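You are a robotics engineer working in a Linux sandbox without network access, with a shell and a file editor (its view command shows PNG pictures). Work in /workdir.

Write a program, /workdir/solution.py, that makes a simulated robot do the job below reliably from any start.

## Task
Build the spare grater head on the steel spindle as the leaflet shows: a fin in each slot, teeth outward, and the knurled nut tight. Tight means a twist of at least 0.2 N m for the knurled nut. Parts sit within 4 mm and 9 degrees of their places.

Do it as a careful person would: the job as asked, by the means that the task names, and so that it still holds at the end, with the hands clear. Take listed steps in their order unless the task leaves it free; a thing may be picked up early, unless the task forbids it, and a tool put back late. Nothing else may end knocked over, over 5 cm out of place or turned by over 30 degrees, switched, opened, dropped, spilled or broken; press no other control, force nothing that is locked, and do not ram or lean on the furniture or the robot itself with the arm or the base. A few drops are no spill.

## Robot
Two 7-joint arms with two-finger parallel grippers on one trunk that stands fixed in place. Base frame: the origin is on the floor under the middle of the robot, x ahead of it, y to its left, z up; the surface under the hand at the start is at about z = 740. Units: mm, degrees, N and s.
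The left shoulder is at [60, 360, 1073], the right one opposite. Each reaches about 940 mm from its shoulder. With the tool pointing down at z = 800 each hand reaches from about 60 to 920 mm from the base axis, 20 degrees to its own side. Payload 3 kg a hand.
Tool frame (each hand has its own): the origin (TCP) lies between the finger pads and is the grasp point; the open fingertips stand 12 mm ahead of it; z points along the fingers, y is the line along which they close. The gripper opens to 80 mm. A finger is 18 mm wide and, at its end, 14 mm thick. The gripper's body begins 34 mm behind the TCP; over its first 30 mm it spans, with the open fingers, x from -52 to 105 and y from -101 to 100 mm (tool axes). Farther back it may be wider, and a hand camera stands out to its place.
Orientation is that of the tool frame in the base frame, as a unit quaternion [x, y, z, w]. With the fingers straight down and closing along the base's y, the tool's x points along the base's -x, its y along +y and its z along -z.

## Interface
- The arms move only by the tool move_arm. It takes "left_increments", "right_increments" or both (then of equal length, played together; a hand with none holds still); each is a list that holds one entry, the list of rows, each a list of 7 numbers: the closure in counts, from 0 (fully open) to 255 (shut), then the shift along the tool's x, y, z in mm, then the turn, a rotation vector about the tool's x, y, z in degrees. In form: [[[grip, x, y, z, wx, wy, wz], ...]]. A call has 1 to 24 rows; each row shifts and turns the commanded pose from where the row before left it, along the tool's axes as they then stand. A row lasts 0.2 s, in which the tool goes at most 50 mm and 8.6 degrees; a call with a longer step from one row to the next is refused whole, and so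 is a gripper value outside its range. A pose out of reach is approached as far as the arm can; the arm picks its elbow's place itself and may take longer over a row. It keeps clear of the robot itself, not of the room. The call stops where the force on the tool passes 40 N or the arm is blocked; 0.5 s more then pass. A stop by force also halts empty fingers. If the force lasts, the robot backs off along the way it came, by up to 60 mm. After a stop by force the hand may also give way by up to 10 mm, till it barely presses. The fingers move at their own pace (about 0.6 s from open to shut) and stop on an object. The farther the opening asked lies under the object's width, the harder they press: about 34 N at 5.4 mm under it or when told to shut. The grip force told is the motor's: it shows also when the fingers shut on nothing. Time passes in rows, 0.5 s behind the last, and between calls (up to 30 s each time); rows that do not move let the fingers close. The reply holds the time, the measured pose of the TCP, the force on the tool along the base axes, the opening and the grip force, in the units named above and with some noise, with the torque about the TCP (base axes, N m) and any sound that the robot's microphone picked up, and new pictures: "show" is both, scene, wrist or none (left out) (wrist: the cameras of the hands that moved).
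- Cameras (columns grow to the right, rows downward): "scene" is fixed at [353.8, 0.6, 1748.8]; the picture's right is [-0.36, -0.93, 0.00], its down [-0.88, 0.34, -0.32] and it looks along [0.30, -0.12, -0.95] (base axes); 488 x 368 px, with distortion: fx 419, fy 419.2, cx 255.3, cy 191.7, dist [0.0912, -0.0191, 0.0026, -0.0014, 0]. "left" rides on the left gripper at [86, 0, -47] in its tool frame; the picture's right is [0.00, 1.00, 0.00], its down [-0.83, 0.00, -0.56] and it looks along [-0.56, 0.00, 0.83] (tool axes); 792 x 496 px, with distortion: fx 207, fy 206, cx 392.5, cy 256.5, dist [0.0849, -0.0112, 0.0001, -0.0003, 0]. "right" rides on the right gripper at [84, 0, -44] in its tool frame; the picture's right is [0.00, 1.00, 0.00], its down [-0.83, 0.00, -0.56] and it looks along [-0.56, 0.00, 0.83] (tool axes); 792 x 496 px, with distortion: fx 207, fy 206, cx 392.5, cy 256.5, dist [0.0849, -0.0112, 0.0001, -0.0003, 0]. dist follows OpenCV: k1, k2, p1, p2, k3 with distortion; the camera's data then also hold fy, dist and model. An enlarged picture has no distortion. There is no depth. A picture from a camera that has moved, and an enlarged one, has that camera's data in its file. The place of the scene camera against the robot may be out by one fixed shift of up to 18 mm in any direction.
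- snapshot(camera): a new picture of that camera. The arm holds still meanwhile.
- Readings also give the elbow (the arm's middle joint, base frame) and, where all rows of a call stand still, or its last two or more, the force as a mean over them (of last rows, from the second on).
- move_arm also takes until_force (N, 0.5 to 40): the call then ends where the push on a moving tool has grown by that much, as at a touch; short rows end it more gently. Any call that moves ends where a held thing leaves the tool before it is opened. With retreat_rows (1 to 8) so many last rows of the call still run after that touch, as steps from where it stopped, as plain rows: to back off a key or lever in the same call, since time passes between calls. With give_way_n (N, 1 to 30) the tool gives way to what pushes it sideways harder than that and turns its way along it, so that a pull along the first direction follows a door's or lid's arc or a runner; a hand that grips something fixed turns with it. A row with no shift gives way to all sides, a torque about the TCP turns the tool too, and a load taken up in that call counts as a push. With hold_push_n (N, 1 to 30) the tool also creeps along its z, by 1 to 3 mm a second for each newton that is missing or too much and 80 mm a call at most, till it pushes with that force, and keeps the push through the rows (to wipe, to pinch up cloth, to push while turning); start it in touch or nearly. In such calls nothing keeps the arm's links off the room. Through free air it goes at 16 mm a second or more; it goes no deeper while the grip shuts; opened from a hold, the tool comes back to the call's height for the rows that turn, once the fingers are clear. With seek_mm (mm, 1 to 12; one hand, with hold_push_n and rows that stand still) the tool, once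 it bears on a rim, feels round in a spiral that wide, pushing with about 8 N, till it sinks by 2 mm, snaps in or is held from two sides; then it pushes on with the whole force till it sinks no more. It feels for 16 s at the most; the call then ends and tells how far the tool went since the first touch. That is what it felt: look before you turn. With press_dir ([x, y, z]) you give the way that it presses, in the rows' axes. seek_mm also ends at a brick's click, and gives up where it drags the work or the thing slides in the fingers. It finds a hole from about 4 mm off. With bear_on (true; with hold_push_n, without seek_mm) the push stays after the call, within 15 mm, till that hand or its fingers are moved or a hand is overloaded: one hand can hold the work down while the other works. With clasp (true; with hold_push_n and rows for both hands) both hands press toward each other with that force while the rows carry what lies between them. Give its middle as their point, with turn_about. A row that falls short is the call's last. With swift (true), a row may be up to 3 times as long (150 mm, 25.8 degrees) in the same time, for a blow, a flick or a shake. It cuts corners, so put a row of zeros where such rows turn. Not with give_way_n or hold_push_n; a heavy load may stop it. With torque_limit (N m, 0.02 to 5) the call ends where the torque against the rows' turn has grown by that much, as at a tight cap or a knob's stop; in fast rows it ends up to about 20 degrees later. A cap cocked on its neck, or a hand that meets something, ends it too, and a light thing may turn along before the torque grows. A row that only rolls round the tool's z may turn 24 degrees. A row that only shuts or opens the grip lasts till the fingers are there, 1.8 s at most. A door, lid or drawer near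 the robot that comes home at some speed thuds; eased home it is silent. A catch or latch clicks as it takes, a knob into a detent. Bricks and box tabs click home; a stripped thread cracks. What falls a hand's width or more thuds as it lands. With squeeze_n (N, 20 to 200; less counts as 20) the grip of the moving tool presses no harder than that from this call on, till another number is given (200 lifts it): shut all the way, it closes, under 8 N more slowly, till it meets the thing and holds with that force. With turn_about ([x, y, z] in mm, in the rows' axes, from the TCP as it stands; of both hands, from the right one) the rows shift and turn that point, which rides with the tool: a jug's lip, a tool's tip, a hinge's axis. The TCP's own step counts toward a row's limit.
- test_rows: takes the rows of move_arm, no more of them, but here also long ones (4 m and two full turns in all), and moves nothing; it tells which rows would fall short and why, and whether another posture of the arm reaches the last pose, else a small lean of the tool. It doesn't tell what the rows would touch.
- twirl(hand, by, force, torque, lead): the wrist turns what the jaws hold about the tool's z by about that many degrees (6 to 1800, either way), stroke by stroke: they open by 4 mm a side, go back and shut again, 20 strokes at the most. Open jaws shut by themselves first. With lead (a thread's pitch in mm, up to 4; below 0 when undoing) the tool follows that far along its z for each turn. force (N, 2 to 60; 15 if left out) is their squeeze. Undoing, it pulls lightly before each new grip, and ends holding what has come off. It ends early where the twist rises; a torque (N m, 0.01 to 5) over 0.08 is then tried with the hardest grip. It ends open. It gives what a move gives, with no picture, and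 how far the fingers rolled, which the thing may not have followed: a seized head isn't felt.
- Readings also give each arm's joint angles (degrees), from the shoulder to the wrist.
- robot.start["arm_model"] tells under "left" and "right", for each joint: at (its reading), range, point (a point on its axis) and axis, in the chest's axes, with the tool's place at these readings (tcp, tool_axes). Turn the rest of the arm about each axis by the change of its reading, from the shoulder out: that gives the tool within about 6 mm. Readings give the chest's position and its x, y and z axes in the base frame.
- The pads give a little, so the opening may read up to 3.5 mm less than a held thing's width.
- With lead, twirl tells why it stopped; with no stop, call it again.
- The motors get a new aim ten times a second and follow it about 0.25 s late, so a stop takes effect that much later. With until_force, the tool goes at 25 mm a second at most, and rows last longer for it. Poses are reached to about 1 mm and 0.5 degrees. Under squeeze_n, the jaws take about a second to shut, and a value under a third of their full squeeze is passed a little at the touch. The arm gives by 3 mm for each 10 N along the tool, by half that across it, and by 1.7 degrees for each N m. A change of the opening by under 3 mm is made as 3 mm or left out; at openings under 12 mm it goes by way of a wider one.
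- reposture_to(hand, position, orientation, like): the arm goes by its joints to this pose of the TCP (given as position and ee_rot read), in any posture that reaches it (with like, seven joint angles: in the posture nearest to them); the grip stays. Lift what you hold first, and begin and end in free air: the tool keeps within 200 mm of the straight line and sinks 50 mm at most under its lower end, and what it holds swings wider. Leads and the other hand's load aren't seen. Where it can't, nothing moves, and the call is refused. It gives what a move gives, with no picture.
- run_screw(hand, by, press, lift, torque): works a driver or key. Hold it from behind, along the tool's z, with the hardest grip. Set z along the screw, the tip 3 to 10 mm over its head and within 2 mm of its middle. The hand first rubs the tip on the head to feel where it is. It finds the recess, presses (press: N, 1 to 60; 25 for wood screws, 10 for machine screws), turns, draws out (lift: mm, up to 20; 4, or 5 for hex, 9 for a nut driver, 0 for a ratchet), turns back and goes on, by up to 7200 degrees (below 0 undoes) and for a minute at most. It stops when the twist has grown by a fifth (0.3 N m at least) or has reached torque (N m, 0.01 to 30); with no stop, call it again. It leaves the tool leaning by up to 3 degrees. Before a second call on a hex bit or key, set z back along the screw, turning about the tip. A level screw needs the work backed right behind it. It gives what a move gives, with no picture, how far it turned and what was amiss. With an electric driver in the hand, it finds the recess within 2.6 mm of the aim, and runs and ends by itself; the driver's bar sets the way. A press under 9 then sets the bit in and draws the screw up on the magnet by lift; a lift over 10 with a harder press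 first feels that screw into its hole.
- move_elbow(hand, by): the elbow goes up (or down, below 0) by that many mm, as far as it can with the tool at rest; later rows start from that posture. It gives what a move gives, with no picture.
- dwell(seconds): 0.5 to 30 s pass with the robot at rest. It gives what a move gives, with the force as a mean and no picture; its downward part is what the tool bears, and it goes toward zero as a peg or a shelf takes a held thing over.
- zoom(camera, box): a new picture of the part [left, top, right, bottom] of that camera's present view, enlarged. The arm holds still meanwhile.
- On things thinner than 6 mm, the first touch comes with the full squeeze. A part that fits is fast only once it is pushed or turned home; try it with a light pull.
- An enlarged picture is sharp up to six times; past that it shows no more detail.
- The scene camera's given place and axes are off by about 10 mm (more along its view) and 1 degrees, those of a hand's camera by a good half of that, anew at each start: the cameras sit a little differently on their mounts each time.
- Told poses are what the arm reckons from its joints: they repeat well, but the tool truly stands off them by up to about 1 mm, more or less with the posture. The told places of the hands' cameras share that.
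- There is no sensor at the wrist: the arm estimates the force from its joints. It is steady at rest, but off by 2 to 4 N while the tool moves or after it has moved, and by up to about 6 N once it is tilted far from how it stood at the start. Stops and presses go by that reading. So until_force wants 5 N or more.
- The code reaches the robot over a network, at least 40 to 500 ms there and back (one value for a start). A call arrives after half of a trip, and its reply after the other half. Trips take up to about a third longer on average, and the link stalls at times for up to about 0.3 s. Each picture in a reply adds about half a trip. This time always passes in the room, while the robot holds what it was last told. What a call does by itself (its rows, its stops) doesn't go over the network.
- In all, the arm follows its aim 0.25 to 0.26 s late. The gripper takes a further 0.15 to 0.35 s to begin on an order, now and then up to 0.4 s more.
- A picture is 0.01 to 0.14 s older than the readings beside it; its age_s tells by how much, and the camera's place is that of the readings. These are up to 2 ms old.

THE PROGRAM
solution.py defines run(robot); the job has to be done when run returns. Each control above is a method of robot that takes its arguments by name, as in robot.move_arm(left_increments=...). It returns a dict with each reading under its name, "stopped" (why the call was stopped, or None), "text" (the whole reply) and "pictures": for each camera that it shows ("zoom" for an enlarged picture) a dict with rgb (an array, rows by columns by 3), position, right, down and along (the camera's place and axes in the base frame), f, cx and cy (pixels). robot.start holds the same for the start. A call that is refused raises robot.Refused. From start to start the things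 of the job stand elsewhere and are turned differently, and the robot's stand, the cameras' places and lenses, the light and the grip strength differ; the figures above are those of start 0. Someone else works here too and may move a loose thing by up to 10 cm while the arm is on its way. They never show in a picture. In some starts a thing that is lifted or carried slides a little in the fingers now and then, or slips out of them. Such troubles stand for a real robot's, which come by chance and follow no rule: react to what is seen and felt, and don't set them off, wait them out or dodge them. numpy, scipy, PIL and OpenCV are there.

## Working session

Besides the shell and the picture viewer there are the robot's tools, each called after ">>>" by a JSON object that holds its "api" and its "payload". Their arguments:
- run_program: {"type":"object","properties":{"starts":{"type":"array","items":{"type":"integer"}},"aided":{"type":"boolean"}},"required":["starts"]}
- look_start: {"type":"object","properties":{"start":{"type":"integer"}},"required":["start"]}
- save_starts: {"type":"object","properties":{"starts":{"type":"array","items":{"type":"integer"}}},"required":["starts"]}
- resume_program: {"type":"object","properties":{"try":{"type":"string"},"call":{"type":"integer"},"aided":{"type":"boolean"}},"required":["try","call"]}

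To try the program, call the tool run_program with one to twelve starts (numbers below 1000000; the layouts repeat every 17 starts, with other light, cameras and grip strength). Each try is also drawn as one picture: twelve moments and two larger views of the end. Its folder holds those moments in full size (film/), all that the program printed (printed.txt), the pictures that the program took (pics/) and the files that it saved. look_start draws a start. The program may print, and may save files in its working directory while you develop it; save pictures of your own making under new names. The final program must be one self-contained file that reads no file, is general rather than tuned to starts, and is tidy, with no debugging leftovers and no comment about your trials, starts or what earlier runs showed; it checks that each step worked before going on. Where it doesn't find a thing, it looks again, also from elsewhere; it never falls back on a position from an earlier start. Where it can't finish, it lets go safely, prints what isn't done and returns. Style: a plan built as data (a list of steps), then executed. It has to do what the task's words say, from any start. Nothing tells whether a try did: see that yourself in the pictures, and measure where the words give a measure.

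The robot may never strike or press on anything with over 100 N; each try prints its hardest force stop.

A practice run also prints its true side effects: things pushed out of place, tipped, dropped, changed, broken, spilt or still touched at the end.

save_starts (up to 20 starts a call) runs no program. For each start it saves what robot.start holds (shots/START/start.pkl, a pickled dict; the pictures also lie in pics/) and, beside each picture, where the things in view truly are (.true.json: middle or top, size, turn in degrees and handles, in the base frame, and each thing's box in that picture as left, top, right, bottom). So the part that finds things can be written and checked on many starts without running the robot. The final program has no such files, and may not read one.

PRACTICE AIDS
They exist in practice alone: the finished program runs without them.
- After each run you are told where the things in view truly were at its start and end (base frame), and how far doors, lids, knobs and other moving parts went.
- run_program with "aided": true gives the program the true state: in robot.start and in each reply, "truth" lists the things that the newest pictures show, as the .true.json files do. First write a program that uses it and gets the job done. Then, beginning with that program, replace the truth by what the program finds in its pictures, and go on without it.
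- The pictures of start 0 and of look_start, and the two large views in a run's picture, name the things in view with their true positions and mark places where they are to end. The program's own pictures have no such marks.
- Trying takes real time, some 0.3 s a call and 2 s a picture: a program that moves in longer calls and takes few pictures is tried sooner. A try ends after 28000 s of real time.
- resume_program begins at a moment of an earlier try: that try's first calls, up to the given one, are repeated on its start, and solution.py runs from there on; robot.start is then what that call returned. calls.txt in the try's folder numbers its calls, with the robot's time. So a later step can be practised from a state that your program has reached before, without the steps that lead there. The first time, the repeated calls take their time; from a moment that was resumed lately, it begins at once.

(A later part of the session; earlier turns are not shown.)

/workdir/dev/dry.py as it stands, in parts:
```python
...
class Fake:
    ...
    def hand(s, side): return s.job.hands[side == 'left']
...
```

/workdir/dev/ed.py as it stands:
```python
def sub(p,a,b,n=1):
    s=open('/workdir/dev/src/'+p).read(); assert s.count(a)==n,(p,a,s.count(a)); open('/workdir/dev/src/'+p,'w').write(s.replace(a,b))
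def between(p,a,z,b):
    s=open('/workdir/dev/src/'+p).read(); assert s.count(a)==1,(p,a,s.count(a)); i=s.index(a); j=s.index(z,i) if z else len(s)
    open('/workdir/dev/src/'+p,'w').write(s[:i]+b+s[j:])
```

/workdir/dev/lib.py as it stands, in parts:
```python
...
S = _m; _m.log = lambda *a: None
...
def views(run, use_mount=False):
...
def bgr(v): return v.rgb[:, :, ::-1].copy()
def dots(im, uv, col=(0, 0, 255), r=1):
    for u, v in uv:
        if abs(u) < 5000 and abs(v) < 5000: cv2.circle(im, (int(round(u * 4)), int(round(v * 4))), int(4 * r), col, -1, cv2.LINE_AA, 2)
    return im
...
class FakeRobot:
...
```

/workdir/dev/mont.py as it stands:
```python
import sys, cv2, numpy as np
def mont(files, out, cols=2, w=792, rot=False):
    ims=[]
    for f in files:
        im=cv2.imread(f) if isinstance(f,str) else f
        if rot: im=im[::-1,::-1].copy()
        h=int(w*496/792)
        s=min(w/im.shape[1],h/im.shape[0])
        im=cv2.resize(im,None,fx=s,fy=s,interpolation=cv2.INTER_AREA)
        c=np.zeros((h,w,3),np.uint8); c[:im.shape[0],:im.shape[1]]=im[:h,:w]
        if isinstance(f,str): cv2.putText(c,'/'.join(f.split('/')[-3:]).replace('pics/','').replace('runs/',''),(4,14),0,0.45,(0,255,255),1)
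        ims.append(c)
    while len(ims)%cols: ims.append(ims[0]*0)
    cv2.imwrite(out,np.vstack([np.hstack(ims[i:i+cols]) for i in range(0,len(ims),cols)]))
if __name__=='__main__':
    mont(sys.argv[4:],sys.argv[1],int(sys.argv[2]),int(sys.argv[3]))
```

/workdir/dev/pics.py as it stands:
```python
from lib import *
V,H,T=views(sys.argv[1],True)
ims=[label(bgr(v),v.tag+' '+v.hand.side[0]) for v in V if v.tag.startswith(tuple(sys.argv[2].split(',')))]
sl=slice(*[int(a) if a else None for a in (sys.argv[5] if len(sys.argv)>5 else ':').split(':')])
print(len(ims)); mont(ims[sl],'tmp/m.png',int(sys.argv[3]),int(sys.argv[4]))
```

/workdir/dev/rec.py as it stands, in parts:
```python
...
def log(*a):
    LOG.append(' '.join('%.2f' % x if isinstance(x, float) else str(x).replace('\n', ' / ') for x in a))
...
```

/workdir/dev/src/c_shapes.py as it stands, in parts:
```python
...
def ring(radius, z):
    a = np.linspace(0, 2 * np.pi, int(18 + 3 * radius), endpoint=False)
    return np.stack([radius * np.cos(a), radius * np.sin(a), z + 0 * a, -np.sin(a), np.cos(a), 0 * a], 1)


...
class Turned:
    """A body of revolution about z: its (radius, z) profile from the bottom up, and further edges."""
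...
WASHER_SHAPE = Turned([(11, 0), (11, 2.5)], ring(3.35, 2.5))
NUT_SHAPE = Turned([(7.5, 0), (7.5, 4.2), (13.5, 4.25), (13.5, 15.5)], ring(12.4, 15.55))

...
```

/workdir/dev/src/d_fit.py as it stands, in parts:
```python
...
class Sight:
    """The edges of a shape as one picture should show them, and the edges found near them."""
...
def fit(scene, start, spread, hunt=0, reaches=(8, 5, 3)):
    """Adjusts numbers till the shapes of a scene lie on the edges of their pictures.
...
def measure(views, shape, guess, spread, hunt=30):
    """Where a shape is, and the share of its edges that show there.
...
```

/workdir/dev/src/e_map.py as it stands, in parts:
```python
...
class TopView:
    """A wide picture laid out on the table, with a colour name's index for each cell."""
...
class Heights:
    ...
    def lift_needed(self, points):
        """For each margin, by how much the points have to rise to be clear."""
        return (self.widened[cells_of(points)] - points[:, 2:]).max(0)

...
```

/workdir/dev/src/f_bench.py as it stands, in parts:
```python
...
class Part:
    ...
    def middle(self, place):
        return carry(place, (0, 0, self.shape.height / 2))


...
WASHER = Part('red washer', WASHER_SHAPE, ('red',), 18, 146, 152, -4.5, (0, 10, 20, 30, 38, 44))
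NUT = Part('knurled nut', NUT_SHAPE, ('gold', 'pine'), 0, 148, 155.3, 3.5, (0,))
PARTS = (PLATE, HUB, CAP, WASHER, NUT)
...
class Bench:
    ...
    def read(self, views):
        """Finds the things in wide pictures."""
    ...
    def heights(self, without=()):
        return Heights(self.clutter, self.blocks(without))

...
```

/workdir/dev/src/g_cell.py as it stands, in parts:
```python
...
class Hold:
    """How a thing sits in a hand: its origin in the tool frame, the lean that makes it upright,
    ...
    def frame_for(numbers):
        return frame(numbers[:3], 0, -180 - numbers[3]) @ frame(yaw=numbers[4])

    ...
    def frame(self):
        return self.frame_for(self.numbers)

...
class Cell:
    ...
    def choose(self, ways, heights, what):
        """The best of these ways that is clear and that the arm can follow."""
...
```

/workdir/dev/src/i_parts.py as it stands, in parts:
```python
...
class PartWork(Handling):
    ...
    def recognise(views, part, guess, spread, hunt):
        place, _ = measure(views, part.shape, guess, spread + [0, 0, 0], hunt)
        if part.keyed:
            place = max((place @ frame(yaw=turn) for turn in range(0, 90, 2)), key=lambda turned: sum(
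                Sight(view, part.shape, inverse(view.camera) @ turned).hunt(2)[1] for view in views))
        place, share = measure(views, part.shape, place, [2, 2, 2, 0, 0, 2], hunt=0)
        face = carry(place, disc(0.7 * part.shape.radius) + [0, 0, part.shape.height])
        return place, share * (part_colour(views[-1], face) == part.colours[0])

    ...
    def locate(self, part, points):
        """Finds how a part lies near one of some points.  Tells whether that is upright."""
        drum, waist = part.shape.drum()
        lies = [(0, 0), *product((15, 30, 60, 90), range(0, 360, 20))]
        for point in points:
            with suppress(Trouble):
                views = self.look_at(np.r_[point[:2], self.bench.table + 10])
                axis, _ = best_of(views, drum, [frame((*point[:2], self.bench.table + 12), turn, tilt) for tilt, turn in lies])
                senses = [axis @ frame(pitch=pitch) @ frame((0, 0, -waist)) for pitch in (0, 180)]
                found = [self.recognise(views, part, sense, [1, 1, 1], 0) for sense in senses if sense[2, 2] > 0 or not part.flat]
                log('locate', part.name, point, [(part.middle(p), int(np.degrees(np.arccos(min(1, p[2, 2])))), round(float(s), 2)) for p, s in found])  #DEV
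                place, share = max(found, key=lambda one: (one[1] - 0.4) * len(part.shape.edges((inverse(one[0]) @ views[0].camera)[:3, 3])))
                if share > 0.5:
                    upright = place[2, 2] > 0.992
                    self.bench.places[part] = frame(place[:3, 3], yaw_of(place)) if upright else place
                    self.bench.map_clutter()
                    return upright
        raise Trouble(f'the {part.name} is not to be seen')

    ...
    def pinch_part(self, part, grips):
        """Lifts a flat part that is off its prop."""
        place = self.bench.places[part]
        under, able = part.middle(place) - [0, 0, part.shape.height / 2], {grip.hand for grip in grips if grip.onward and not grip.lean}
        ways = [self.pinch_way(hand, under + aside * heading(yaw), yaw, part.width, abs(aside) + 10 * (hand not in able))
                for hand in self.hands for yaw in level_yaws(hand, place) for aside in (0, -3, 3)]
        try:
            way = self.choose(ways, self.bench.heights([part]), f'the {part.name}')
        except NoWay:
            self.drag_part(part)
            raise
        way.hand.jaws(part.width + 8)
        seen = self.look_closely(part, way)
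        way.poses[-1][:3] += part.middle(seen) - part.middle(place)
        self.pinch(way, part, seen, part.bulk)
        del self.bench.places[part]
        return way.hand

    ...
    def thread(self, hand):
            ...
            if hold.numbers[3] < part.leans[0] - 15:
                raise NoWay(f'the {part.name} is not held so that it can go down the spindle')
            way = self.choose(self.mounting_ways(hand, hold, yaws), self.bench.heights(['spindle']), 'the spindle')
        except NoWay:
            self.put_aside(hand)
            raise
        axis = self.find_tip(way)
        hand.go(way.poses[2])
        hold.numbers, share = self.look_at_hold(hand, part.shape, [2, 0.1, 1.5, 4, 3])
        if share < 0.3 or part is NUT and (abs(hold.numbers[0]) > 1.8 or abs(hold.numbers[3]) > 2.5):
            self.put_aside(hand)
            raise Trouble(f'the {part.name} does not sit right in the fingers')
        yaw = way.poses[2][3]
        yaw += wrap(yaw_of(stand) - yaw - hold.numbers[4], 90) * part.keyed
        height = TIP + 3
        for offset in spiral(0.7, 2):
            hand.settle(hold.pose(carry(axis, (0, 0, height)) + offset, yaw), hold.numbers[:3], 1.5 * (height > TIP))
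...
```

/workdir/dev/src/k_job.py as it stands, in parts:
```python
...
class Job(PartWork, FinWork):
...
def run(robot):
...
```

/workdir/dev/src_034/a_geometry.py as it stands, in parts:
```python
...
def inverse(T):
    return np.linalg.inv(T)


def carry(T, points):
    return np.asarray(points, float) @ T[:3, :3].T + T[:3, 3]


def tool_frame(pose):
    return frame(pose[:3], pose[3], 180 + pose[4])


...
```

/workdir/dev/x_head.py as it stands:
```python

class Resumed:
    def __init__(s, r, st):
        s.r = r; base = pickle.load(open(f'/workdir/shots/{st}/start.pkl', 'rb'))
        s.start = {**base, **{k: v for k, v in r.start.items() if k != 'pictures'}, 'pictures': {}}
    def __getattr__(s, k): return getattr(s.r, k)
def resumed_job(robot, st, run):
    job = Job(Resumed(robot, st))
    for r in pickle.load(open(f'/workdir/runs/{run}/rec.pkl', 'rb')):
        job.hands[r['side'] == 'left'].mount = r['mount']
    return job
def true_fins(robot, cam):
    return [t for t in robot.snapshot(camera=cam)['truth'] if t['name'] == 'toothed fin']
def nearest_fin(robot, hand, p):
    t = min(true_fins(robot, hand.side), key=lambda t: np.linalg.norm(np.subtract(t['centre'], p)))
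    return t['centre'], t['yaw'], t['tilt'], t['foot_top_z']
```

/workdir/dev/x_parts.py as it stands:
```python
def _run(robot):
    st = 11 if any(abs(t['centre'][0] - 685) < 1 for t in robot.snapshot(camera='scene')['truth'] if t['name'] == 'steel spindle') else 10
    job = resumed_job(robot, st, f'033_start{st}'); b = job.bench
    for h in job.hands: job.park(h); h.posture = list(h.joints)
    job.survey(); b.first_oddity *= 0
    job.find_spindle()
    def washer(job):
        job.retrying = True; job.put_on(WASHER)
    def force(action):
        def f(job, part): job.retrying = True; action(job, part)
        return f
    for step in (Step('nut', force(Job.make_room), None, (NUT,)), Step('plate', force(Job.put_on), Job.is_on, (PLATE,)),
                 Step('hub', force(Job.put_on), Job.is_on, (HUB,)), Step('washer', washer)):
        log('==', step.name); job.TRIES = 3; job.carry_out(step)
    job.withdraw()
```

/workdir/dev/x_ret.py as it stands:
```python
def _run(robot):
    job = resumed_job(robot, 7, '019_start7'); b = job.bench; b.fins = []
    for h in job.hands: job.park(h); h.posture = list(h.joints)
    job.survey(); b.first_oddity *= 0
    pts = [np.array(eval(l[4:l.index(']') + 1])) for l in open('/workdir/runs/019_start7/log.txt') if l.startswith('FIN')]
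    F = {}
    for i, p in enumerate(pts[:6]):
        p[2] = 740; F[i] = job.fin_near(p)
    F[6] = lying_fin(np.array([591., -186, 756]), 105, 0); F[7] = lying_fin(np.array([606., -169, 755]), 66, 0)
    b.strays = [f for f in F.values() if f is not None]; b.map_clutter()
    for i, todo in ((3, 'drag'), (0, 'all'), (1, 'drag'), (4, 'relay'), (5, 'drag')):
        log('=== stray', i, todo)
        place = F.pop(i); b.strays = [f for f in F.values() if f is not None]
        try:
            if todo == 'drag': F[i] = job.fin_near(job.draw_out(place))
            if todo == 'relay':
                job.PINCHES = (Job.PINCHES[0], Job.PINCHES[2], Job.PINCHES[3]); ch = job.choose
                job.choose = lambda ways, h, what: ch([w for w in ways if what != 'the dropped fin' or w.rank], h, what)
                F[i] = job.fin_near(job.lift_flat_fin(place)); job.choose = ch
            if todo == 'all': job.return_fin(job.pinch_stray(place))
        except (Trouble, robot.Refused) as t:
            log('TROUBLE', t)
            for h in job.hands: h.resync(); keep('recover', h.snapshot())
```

```bash
cd /workdir/dev; export OMP_NUM_THREADS=1; python3 - <<'E'
from ed import *
sub('c_shapes.py',"NUT_SHAPE = Turned([(7.5, 0), (7.5, 4.2), (13.5, 4.25), (13.5, 15.5)], ring(12.4, 15.55))","NUT_SHAPE = Turned([(8, 0), (8, 4), (13.5, 4.05), (13.5, 15)], ring(3.9, 0), ring(12.4, 15.05))")
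sub('f_bench.py',"0, 148, 155.3, 3.5, (0,))","0, 148.5, 156, 3, (0,))")
sub('i_parts.py',"""        place, _ = measure(views, part.shape, guess, spread + [0, 0, 0], hunt)
""","""        \"\"\"Where a part is, and how well it shows there.  One that is guessed to lie level is kept so.\"\"\"
        tilt = [4 * (abs(guess[2, 2]) < 0.9999)] * 2
        place, _ = measure(views, part.shape, guess, spread + tilt + [0], hunt)
""")
sub('i_parts.py',"place, share = measure(views, part.shape, place, [2, 2, 2, 0, 0, 2], hunt=0)","place, share = measure(views, part.shape, place, [2, 2, 2, *tilt, 2], hunt=0)")
sub('i_parts.py',"""                senses = [axis @ frame(pitch=pitch) @ frame((0, 0, -waist)) for pitch in (0, 180)]
                found = [self.recognise(views, part, sense, [1, 1, 1], 0) for sense in senses if sense[2, 2] > 0 or not part.flat]
""","""                senses = [lie @ frame(pitch=pitch) @ frame((0, 0, -waist)) for lie in (frame(axis[:3, 3]), axis) for pitch in (0, 180)]
                found = [self.recognise(views, part, sense, [2, 2, 2], 8) for sense in senses if sense[2, 2] > 0 or not part.flat]
""")
E
cd ..; cat > dev/t31.py <<'E'
from lib import *
import re
def test(run):
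    V,H,T=views(run,True)
    L=open(run+'/log.txt').read().split('\n')
    job=S.Job(FakeRobot(int(run.split('start')[-1]))); job.bench.table=739.5; job.bench.map_clutter=lambda:None
    for v in V:
        if v.tag=='survey': TopView(v,740)
    la=[v for v in V if v.tag=='look at']
    S.log=lambda *a: print('   ',*[x for x in a[3:]])
    for a,b in zip(la[::2],la[1::2]):
        line=next((l for l in L[a.rec['line']:a.rec['line']+3] if l.startswith('locate')),None)
        if not line: continue
        part=next(p for p in PARTS if p.name in line)
        tr=[t for t in b.rec['truth'] or [] if t['name']==part.name]
        if not tr or np.linalg.norm(np.subtract(tr[0]['centre'],a.rec['guess'])[:2])>30: continue
        print(part.name,tr[0]['centre'],tr[0]['tilt'])
        job.look_at=lambda p:[a,b]
        try:
            up=job.locate(part,[a.rec['guess']]); p=job.bench.places[part]; print('   =>',up,part.middle(p),int(np.degrees(np.arccos(np.clip(p[2,2],-1,1)))))
        except Trouble as e: print('   => FAIL')
for r in sys.argv[1:]: test(r)
E
python3 dev/t31.py runs/036_start11 | sed 's/array//g; s/np.float64//g; s/  */ /g'
```

```text
knurled nut [657.0, -278.0, 750.0] 180
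 [(([ 656.83, -278.65, 748.88]), 0, 0.59), (([ 657. , -278.7 , 752.45]), 180, 0.84), (([ 657.55, -278.5 , 748.88]), 7, 0.51), (([ 657.06, -278.7 , 752.42]), 179, 0.84)]
 => False [ 657. -278.7 752.45] 180
knurled nut [657.0, -278.0, 750.0] 180
 [(([ 657.36, -278.5 , 748.73]), 0, 0.58), (([ 657.36, -278.37, 752.42]), 180, 0.8), (([ 656.17, -277.12, 749.47]), 19, 0.42), (([ 657.01, -277.84, 752.23]), 173, 0.68)]
 => False [ 657.36 -278.37 752.42] 180
knurled nut [657.0, -278.0, 750.0] 180
 [(([ 656.95, -278.51, 748.26]), 0, 0.57), (([ 656.94, -278.34, 751.9 ]), 180, 0.82), (([ 655.62, -277.12, 749.19]), 20, 0.42), (([ 656.41, -277.55, 751.5 ]), 169, 0.66)]
 => False [ 656.94 -278.34 751.9 ] 180
slotted hub [591.0, -19.0, 755.0] 162
 [(([590.38, -17.28, 756.76]), 0, 0.18), (([590.72, -17.37, 756. ]), 180, 0.27), (([589.75, -17.59, 754.45]), 17, 0.54), (([589.76, -17.62, 754.52]), 162, 0.93)]
 => False [589.76 -17.62 754.52] 162
slotted hub [591.0, -19.0, 755.0] 162
 [(([590.92, -18.38, 755.19]), 0, 0.26), (([590.81, -18.26, 754.72]), 180, 0.43), (([591.25, -18.65, 754.88]), 17, 0.55), (([591.33, -18.61, 755.05]), 161, 0.93)]
 => False [591.33 -18.61 755.05] 161
slotted hub [418.0, -327.0, 768.0] 90
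 [(([ 415.71, -327.93, 769.64]), 0, 0.15), (([ 414. , -328.03, 769.67]), 180, 0.2), (([ 417.22, -327.81, 768.85]), 90, 0.97), (([ 417.62, -327.81, 768.71]), 89, 0.63)]
 => False [ 417.22 -327.81 768.85] 90
slotted hub [413.0, -330.0, 747.0] 0
 [(([ 413.72, -330.25, 747. ]), 0, 0.94), (([ 413.84, -330.29, 747. ]), 180, 0.91), (([ 413.65, -330.27, 747.13]), 0, 0.94), (([ 413.7 , -330.27, 747.29]), 178, 0.89)]
 => True [ 413.72 -330.25 747. ] 0
```

```bash
cd /workdir; awk '/== plate/{f=1} f' runs/036*/log.txt | grep -v '^at\|settle\|elbow\|peaks\|^survey\|news\|^recover' | sed 's/array//g; s/  */ /g' | cut -c1-170 | head -70
```

```text
== plate
chose a view of the table right [567.04 106.67 849.05 220. 0. ] clear 16 of 128 strain 0.85
locate brass plate [574. 160. 756.8] [(([575.64, 160.22, 748.58]), 12, 0.88)]
chose the brass plate left [575.64 160.22 763.58 -55. 0. ] clear 16 of 82 strain 0.85
found brass plate [574.02 159.6 745.88] 47.70 0.86
pinch 56.10 3.80 [573.9 160.1 760. ] 841.90
TROUBLE plate: the fingertips did not catch the flat part.
chose a view of the spindle right [644.15 21.68 929.5 120. 12. ] clear 16 of 47 strain 0.86
seat brass plate [ 0.95 -1.76 4.02] 0.05 0.21
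seat brass plate [ 1.59 -0.79 8.31] 0.05 0.23
seat brass plate [ 1.58 -0.85 8.48] 0.05 0.22
seat brass plate [-0.77 1.43 21.09] 0.05 0.22
seat brass plate [-0.79 1.44 21.53] 0.05 0.24
seat brass plate [-0.74 -3.06 22.01] 0.05 0.23
chose a view of the table right [545.22 118.26 849.05 200. 0. ] clear 16 of 125 strain 0.87
locate brass plate [570. 166. 756.8] [(([571.07, 166. , 747.71]), 9, 0.87)]
chose the brass plate left [571.07 166. 762.71 -60. 0. ] clear 10 of 84 strain 0.85
found brass plate [569.17 165.76 744.89] 36.66 0.93
pinch 57.00 16.80 [569.8 166.2 752. ] 927.60
chose a free place left [623.5 124.22 777.8 -90. 9.67] clear 16 of 82 strain 0.76
chose the brass plate left [ 622.16 122.55 764.56 -115. 38. ] clear 16 of 103 strain 0.77
found brass plate [622.89 126.17 757.9 ] 6.42 1.00
shut 55.50 42.40 [ -2.19 -0. 8.16 37.61 121.37] [621.9 122.9 765.8] 955.50
chose the spindle left [ 680.87 -45.42 824.6 -165. 37.61] clear 16 of 4 strain 0.92
tip [0.2 0.37 0.82] 0.81
hold [ 0.52 0.3 -0.26 -0.26 0.03] 0.93 55.50
down [ 0. 0. -0.] [0.64 0.31] 76.19 False [-0.8, 2.1, -2.9]
chose a view of the spindle left [ 613.5 -73.08 927.73 -160. 12. ] clear 16 of 47 strain 0.83
seat brass plate [0.69 0.46 1.21] 0.05 0.99
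== hub
chose a view of the table left [ 584.57 -71.73 847.04 -140. 0. ] clear 16 of 150 strain 0.82
locate slotted hub [590. -18. 738.8] [(([589.76, -17.58, 754.48]), 17, 0.54), (([589.73, -17.64, 754.43]), 162, 0.93)]
chose the slotted hub left [588.89 -17.86 762.49 15. -10. ] clear 6 of 112 strain 0.84
found slotted hub [591.86 -17.73 761.41] -16.21 0.42
TROUBLE hub: the slotted hub is not where it was.
chose a view of the spindle right [644.15 21.68 929.5 120. 12. ] clear 16 of 47 strain 0.86
seat slotted hub [ 2.05 -0.65 -4.26] 74.28 0.00
seat slotted hub [ 2.05 -0.65 -4.18] 72.38 0.00
seat slotted hub [ 1.8 -2.85 8.39] 11.95 0.00
seat slotted hub [ 1.41 -3.08 10.73] 10.86 0.00
seat slotted hub [ 4.53 -2.8 16.59] 16.23 0.00
seat slotted hub [ 1.37 -4.9 22.21] 0.94 0.00
chose a view of the table right [538.68 -1.89 849.05 120. 0. ] clear 10 of 150 strain 0.81
locate slotted hub [590. -18. 738.8] [(([591.23, -18.62, 754.83]), 17, 0.56), (([591.33, -18.52, 754.85]), 162, 0.94)]
chose the slotted hub left [590.49 -18.75 762.84 15. -10. ] clear 6 of 89 strain 0.84
found slotted hub [591.9 -17.89 761.63] -16.87 0.67
shut 55.20 42.80 [ -2.1 -0.2 0.75 152.14 32.67] [590. -18.9 762.1] 1090.10
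chose a free place left [ 413.41 -330.2 783.43 -180. 60. ] clear 16 of 153 strain 0.91
chose a view of the table right [ 459.61 -293.61 849.05 0. 0. ] clear 16 of 47 strain 0.86
locate slotted hub [ 420. -330. 766.98] [(([ 417.21, -327.84, 768.82]), 90, 0.99), (([ 417.63, -327.82, 768.62]), 89, 0.63)]
chose the slotted hub right [ 420.08 -327.84 774.16 180. -35. ] clear 6 of 60 strain 0.83
found slotted hub [ 411.89 -327.21 768.91] -179.62 0.89
shut 54.90 42.90 [ -4.05 -0.04 10.57 55.07 -63.78] [ 421.1 -327.1 775.2] 1155.60
chose a free place right [ 426.01 -329.96 766.32 0. 48. ] clear 16 of 151 strain 0.66
chose a view of the table right [ 447.31 -293.61 831.5 0. 12. ] clear 16 of 47 strain 0.77
locate slotted hub [ 420. -330. 749.18] [(([ 413.62, -330.26, 747.17]), 0, 0.94), (([ 413.77, -330.29, 747.14]), 179, 0.91)]
chose the slotted hub right [ 416.05 -332.07 757.44 -35. 38. ] clear 16 of 47 strain 0.67
found slotted hub [ 414.11 -330.3 739.69] -153.57 0.93
shut 54.90 42.80 [ -7.56 0.03 16.18 37.96 -118.82] [ 417.4 -332.7 757.2] 1202.50
chose the spindle right [682.1 -41.07 837.21 118.88 37.96] clear 16 of 2 strain 0.93
tip [ 1.06 -0.26 1.16] 0.82
hold [-0.03 -0.52 0.09 -0.1 -0.01] 0.81 54.90
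down [ 0. 0. -0.] [ 0.84 -0.47] 79.03 False [-3.3, -0.8, 1.7]
chose a view of the spindle right [644.15 21.68 929.5 120. 12. ] clear 16 of 47 strain 0.86
seat slotted hub [ 1.81 -0.56 2.7 ] 0.28 0.86
== washer
chose a view of the table right [ 584.33 -140.64 849.05 160. 0. ] clear 16 of 84 strain 0.78
locate red washer [ 634. -120. 756.8] [(([ 635.36, -117.57, 759.46]), 6, 0.96)]
chose the red washer right [ 635.26 -117.48 775.22 100. 0. ] clear 6 of 30 strain 0.79
found red washer [ 634.93 -117.88 758.47] -59.37 0.97
```

```bash
cd /workdir/dev; export OMP_NUM_THREADS=1; python3 - <<'E'
from ed import *
sub('i_parts.py',"""        try:
            way = self.choose(ways, self.bench.heights([part]), f'the {part.name}')
""","""        heights = self.bench.heights([part])
        for way in ways:
            way.rank += 2 * heights.lift_needed(carry(tool_frame(way.poses[-1]), way.fingers))[1]
        try:
            way = self.choose(ways, heights, f'the {part.name}')
""")
E
cd ..; tail -22 runs/036*/log.txt | grep -v 'settle' | cut -c1-150; cat > dev/t32.py <<'E'
from lib import *
V,H,T=views('runs/036_start11',True)
v=[v for v in V if v.tag=='hold red washer'][-1]
tr=[t for t in v.rec['truth'] if t['name']=='red washer'][0]; print(tr, carry(inverse(v.tool),tr['centre']), v.rec['hold'])
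ims=[]
for sp,h in (([2,.1,1.5,4,3],40),([2,.1,1.5,10,3],40),([2,.1,3,15,3],10)):
    n,s=fit(lambda n:[(v,WASHER_SHAPE,inverse(v.hand.mount)@Hold.frame_for(n))],v.rec['hold'],sp,hunt=h); print(n,s)
    ims.append(dots(bgr(v),Sight(v,WASHER_SHAPE,inverse(v.hand.mount)@Hold.frame_for(n)).pixels,(0,255,255),2))
mont(ims,'tmp/m.png',3,620)
E
python3 dev/t32.py
```

```text
down [-0.35  0.61 -0.  ] [0.16 0.92] 155.38 True [-1.1, -0.1, 1.7]
down [-0.7  0.  -0. ] [0.26 0.17] 154.71 False [-1.4, -2.4, 7.2]
down [-0.35 -0.61 -0.  ] [-0.17 -0.34] 154.60 True [-1.4, 0.3, 0.9]
down [ 0.35 -0.61 -0.  ] [ 1.13 -0.32] 154.29 True [-3.1, -0.1, 0.4]
down [ 1.4  0.  -0. ] [1.73 0.38] 151.69 False [-3.4, -1.3, 3.3]
cpu 138.47Traceback (most recent call last):
  File "/workdir/dev/t32.py", line 4, in <module>
    tr=[t for t in v.rec['truth'] if t['name']=='red washer'][0]; print(tr, carry(inverse(v.tool),tr['centre']), v.rec['hold'])
       ~~~~~~~~~~~~~~~~~~~~~~~~~~~~~~~~~~~~~~~~~~~~~~~~~~~~~~^^^
IndexError: list index out of range
```

View /workdir/tmp/m.png

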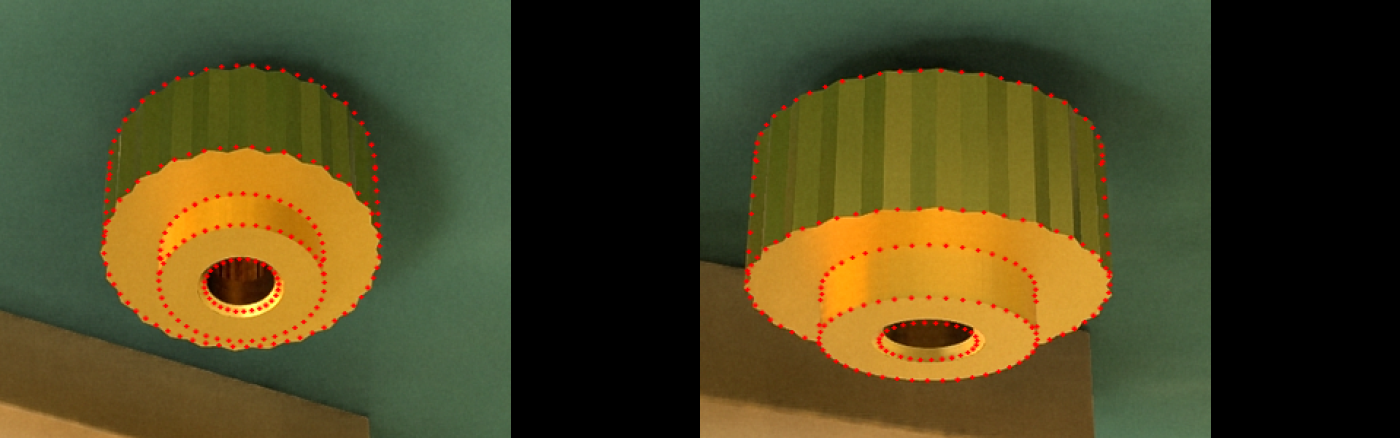

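```bash
cd /workdir; export OMP_NUM_THREADS=1; sed -i "s/^tr=.*/print(v.rec['hold'])/" dev/t32.py; python3 dev/t32.py
```

```text
[   0.16    0.01   11.98    0.04 -159.18]
[  -3.02   -0.21   13.06    0.64 -159.04] 0.4606741573033708
[  -3.05   -0.21   13.08    0.66 -159.03] 0.47191011235955055
[  -3.49   -0.2    13.38    0.89 -159.05] 0.4606741573033708
```

View /workdir/tmp/m.png

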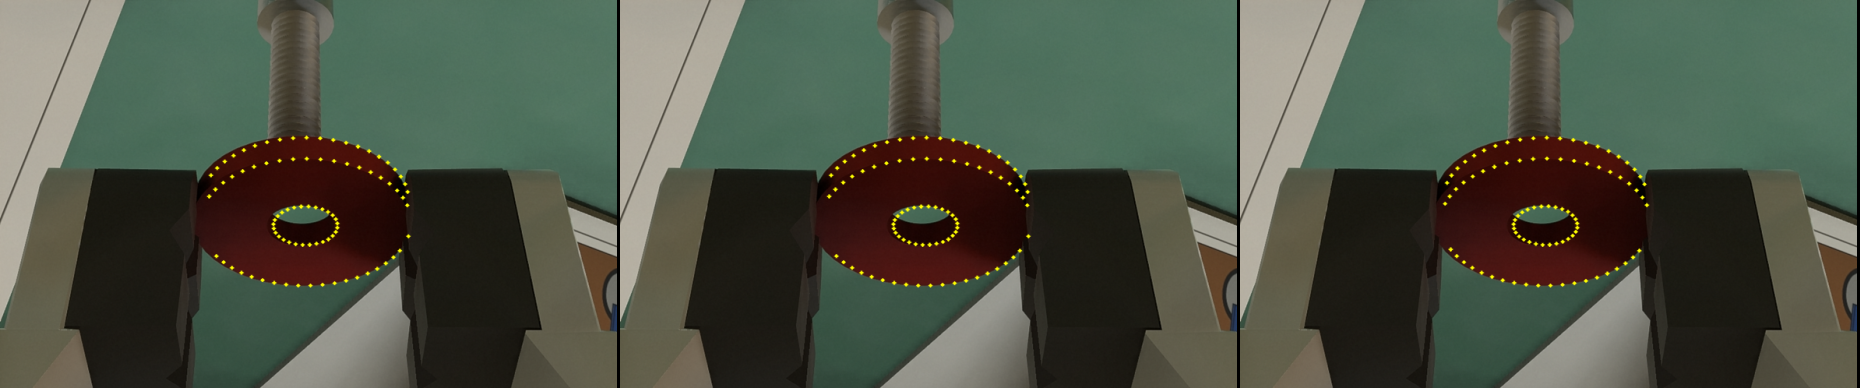

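```bash
cd /workdir; export OMP_NUM_THREADS=1; cat > dev/t32.py <<'E'
from lib import *
for run in ['runs/036_start11']+sorted(glob.glob('runs/034_*')):
  V,H,T=views(run,True)
  L=open(run+'/log.txt').read().split('\n')
  for v in V:
    if not v.tag.startswith('hold') or 'fin' in v.tag: continue
    part=next(p for p in PARTS if p.name in v.tag)
    v.hand.mount=v.rec['mount']; out=[]
    for sp,h in (([2,.1,1.5,4,3],40),([2,.5,1.5,4,3],40)):
        n,s=fit(lambda n:[(v,part.shape,inverse(v.hand.mount)@Hold.frame_for(n))],v.rec['hold'],sp,hunt=h); out+=[(n-v.rec['hold'])[:4],round(s,2)]
    k=v.rec['line']+1; nd=0
    while k<len(L) and not L[k].startswith(('chose','twirl','cpu')): nd+=L[k].startswith('down'); k+=1
    print(run[-2:],part.name[-6:],*out,nd)
E
python3 dev/t32.py | sed 's/  */ /g'
```

```text
11 plate [ 0.52 0.3 -0.26 -0.26] 0.93 [ 0.54 0.38 -0.27 -0.27] 0.93 1
11 ed hub [-0.03 -0.52 0.09 -0.1 ] 0.81 [-0.24 -0.69 0.14 0.1 ] 0.83 1
11 washer [-3.18 -0.22 1.09 0.6 ] 0.46 [-0.4 -0.76 -0.73 -0.39] 0.85 8
26 plate [-2.23 -0.03 -0.99 -0.62] 0.93 [-2.23 -0.04 -0.99 -0.62] 0.93 4
26 ed hub [ 0.29 -0.01 -0.79 -0.02] 0.91 [ 0.3 -0.01 -0.8 -0.02] 0.9 1
26 se cap [ 0.03 0. -0.29 -0.56] 0.94 [ 0.03 0. -0.29 -0.56] 0.94 1
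26 washer [-2.29 0.01 -0.61 -2.33] 0.96 [-2.31 0.01 -0.6 -2.31] 0.96 1
26 ed nut [ 0.81 -0.01 -0.93 -0.01] 0.68 [ 0.81 -0.01 -0.94 0.01] 0.68 1
27 plate [ 0.82 -0.03 0.86 -0.49] 0.9 [ 0.83 -0.03 0.85 -0.49] 0.9 1
27 ed hub [-0.74 -0.02 -0.38 0.07] 0.87 [-0.74 -0.02 -0.38 0.07] 0.87 2
27 se cap [-0.64 -0.04 0.53 -0.18] 0.93 [-0.63 -0.05 0.53 -0.19] 0.93 6
27 washer [ 0.92 -0.06 -0.43 -0.21] 0.63 [ 0.51 -0.15 -0.19 -0.12] 0.62 1
27 ed nut [-0.14 0.08 -0.74 0.35] 0.69 [-0.06 0.11 -0.79 0.35] 0.66 1
28 plate [ 0.49 -0.04 -0.34 -0.34] 0.97 [ 0.49 -0.05 -0.35 -0.35] 0.97 1
28 ed hub [-0.98 -0.03 -0.31 0. ] 0.9 [-0.98 -0.04 -0.32 -0. ] 0.89 5
28 se cap [-0.67 -0.04 -0.28 -0.36] 0.95 [-0.66 -0.04 -0.28 -0.38] 0.96 2
28 washer [-1.49 -0.04 1.07 -0.23] 0.87 [-1.29 -0.07 0.98 -0.32] 0.87 1
28 ed nut [-0.35 -0.08 -1.51 1.35] 0.54 [-0.17 -0.12 -1.62 1.44] 0.5 1
34 plate [ 0.75 -0.02 -0.14 -0.55] 0.96 [ 0.75 -0.03 -0.15 -0.56] 0.96 1
34 ed hub [-0.34 -0.09 0.39 -0.18] 0.89 [-0.33 -0.11 0.39 -0.2 ] 0.89 4
34 se cap [-0.25 -0.01 -0.11 -0.37] 0.99 [-0.25 -0.02 -0.11 -0.37] 0.98 6
34 washer [ 0.97 0.04 0.16 -0.04] 0.74 [0.91 0.06 0.2 0.01] 0.76 1
34 ed nut [ 0.08 0.03 -1.07 1.3 ] 0.59 [ 0.12 0.05 -1.09 1.28] 0.58 1
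```

```bash
cd /workdir/dev; export OMP_NUM_THREADS=1; python3 - <<'E'
from ed import *
sub('i_parts.py',"[2, 0.1, 1.5, 4, 3]","[2, 0.5, 1.5, 4, 3]")
E
cd ..; cat dev/src/*.py dev/rec.py dev/x_head.py dev/x_parts.py > solution.py; python3 -m py_compile solution.py
```

```text
(no output)
```

>>> {"api": "resume_program", "payload": {"try": "033_start10", "call": 275, "aided": true}}

```text
start 10: the program ran to its end; ended at 1075 s after 378 calls; force stops 0; side effects: gh back was dropped, not set down; gh nut was dropped, not set down; picture: runs/037_start10/film.png
truly, at the start (base frame, mm): brass back plate middle [647.0, 137.0, 760.0], turned -1.0 degrees; slotted hub middle [623.0, -174.0, 747.0], turned 94.0 degrees; toothed fin middle [508.0, 51.0, 772.0], turned 177.0 degrees; toothed fin middle [505.0, 13.0, 772.0], turned 177.0 degrees; toothed fin middle [503.0, -25.0, 772.0], turned 177.0 degrees; toothed fin middle [501.0, -63.0, 772.0], turned 177.0 degrees; toothed fin middle [498.0, -101.0, 772.0], turned 177.0 degrees; toothed fin middle [496.0, -139.0, 772.0], turned 177.0 degrees; toothed fin middle [494.0, -177.0, 772.0], turned 177.0 degrees; toothed fin middle [492.0, -214.0, 772.0], turned 177.0 degrees; nose cap middle [394.0, 47.0, 749.0], turned -104.0 degrees; fibre washer middle [572.0, 138.0, 759.0], turned -1.0 degrees; knurled nut middle [579.0, 54.0, 750.0], turned 94.0 degrees; washer rest middle [612.0, 137.0, 749.0], turned -91.0 degrees; drain disc middle [675.0, 240.0, 755.0], turned 0.0 degrees; perforated sleeve middle [545.0, 285.0, 769.0], turned 0.0 degrees
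truly, at the end (base frame, mm): brass back plate middle [635.0, -45.0, 810.0], turned 170.0 degrees; slotted hub middle [635.0, -45.0, 819.0], turned 90.0 degrees; toothed fin middle [508.0, 51.0, 772.0], turned 177.0 degrees; toothed fin middle [505.0, 13.0, 772.0], turned 177.0 degrees; toothed fin middle [503.0, -25.0, 772.0], turned 177.0 degrees; toothed fin middle [501.0, -63.0, 772.0], turned 177.0 degrees; toothed fin middle [498.0, -101.0, 772.0], turned 177.0 degrees; toothed fin middle [496.0, -139.0, 772.0], turned 177.0 degrees; toothed fin middle [494.0, -177.0, 772.0], turned 177.0 degrees; toothed fin middle [492.0, -215.0, 772.0], turned 177.0 degrees; nose cap middle [490.0, 103.0, 749.0], turned -115.0 degrees; fibre washer middle [635.0, -46.0, 875.0], turned -67.0 degrees; knurled nut middle [574.0, -36.0, 750.0], turned 114.0 degrees; perforated sleeve middle [545.0, 285.0, 769.0], turned 0.0 degrees; steel cup middle [505.0, 395.0, 757.0], turned 0.0 degrees; head leaflet middle [880.0, -237.0, 873.0], turned -89.0 degrees
Could not nut: the knurled nut is not where it was.
Could not nut: the knurled nut is not where it was.
Could not nut: the knurled nut is not where it was.
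```

```bash
cd /workdir; awk '/== nut/{f=1} f' runs/037*/log.txt | grep -v '^at\|settle\|elbow\|peaks\|^survey\|news\|^recover\|^seat\|a view' | sed 's/array//g; s/  */ /g' | cut -c1-230 | head -70; python3 dev/pics.py runs/037_start10 "find knurled" 3 620 :6
```

```text
== nut
locate knurled nut [572. -36. 740.] [(([574.16, -36.45, 749.82]), 0, 0.66), (([574.2 , -36.37, 754.11]), 180, 0.6), (([572.47, -38. , 750.74]), 20, 0.51), (([574.37, -35.27, 754.93]), 147, 0.42)]
chose the knurled nut right [574.6 -36.45 757.88 180. -5. ] clear 2 of 4 strain 0.77
found knurled nut [574.02 -35.98 742.74] 0.00 0.35
TROUBLE nut: the knurled nut is not where it was.
locate knurled nut [572. -36. 740.3] [(([573.12, -35.83, 749.45]), 0, 0.87), (([573.07, -35.83, 753.73]), 180, 0.61), (([573.11, -35.75, 749.44]), 0, 0.83), (([573.11, -35.88, 753.79]), 179, 0.63)]
chose the knurled nut right [573.12 -35.83 756.95 195. 0. ] clear 2 of 6 strain 0.81
found knurled nut [573.59 -35.55 742.17] 0.00 0.89
chose the knurled nut right [574.03 -35.55 757.74 180. -5. ] clear 2 of 5 strain 0.77
found knurled nut [573.67 -35.8 742.32] -0.00 0.33
TROUBLE nut: the knurled nut is not where it was.
locate knurled nut [572. -36. 740.3] [(([573.18, -35.68, 749.2 ]), 0, 0.87), (([573.12, -35.7 , 753.52]), 180, 0.6), (([573.13, -35.6 , 749.18]), 0, 0.82), (([572.96, -35.78, 753. ]), 177, 0.49)]
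chose the knurled nut right [573.18 -35.68 756.7 195. 0. ] clear 2 of 6 strain 0.81
found knurled nut [573.79 -35.59 742.35] 0.00 0.87
chose the knurled nut right [574.23 -35.59 757.91 180. -5. ] clear 2 of 5 strain 0.77
found knurled nut [574.08 -35.91 742.65] 0.00 0.40
TROUBLE nut: the knurled nut is not where it was.
== plate
locate brass plate [570. 194. 758.3] [(([570.08, 194.76, 750.06]), 0, 0.6), (([569.98, 194.62, 749.52]), 10, 0.87)]
chose the brass plate right [569.98 191.62 764.52 90. 0. ] clear 6 of 51 strain 0.94
found brass plate [570.27 193.63 747.39] 25.36 0.87
pinch 56.90 19.50 [570.4 191.5 753.1] 825.90
chose a free place right [642.11 133.11 778.42 30. -10.58] clear 16 of 89 strain 0.90
chose the brass plate left [ 643.68 131.99 766.07 -115. 38. ] clear 10 of 55 strain 0.78
found brass plate [645.06 133.49 759.98] -35.16 0.99
shut 57.10 38.60 [-2.66 0.01 8.85 37.8 79.94] [643.2 130.7 768.3] 869.20
chose the spindle left [635.85 -42.22 826.92 75. 37.8 ] clear 16 of 3 strain 0.86
tip [-0.41 -0.15 1.28] 0.76
hold [ 0.64 -0.82 0.5 -0.81 0. ] 0.88 57.00
down [ 0. 0. -0.] [ 0.36 -0.3 ] 75.44 False [1.0, 0.5, 0.7]
== hub
locate slotted hub [ 628. -172. 740.3] [(([ 627.81, -172.38, 748.28]), 0, 0.93), (([ 627.91, -172.49, 748.23]), 180, 0.89), (([ 627.74, -172.37, 748.39]), 0, 0.92), (([ 627.85, -172.47, 748.35]), 179, 0.9)]
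chose the slotted hub right [ 628.61 -175.35 758.55 -75. 38. ] clear 16 of 32 strain 0.78
found slotted hub [ 628.39 -173.82 740.1 ] 5.80 0.85
shut 54.90 38.60 [-8.16 0.06 16.09 37.94 80.86] [ 629.6 -176.9 758.2] 945.70
chose the spindle right [635.47 -48.85 839.01 -80.78 37.94] clear 16 of 2 strain 0.83
tip [-0.43 0.29 1.09] 0.85
hold [-1. 0.55 -0.24 0.65 -0.21] 0.82 54.90
down [ 0. 0. -0.] [0.35 0.53] 132.80 True [1.4, -0.8, 3.1]
down [ 0.7 0. -0. ] [1.05 0.13] 132.20 True [0.6, 0.3, 1.1]
down [ 0.35 0.61 -0. ] [ 0.35 -0.07] 80.60 False [1.1, -0.9, 2.4]
== washer
locate red washer [570. 156. 758.3] [(([570.8 , 154.2 , 750.84]), 0, 0.9), (([570.8 , 154.22, 750.86]), 0, 0.9)]
chose the red washer right [570.8 157.2 766.59 90. 0. ] clear 4 of 9 strain 0.90
found red washer [570.68 154.19 750.01] -0.00 0.63
pinch 20.80 17.80 [571.2 158.4 760.4] 1043.50
chose the spindle right [638.62 -43.32 904.3 30. -0.16] clear 16 of 21 strain 0.80
tip [-0.57 0.45 0.93] 0.77
hold [-1.55 0.57 -1.47 -0.03 -0. ] 0.94 20.80
down [ 0. 0. -0.] [-0.02 0.52] 150.75 False [2.3, -0.6, 0.9]
cpu 109.55
10
```

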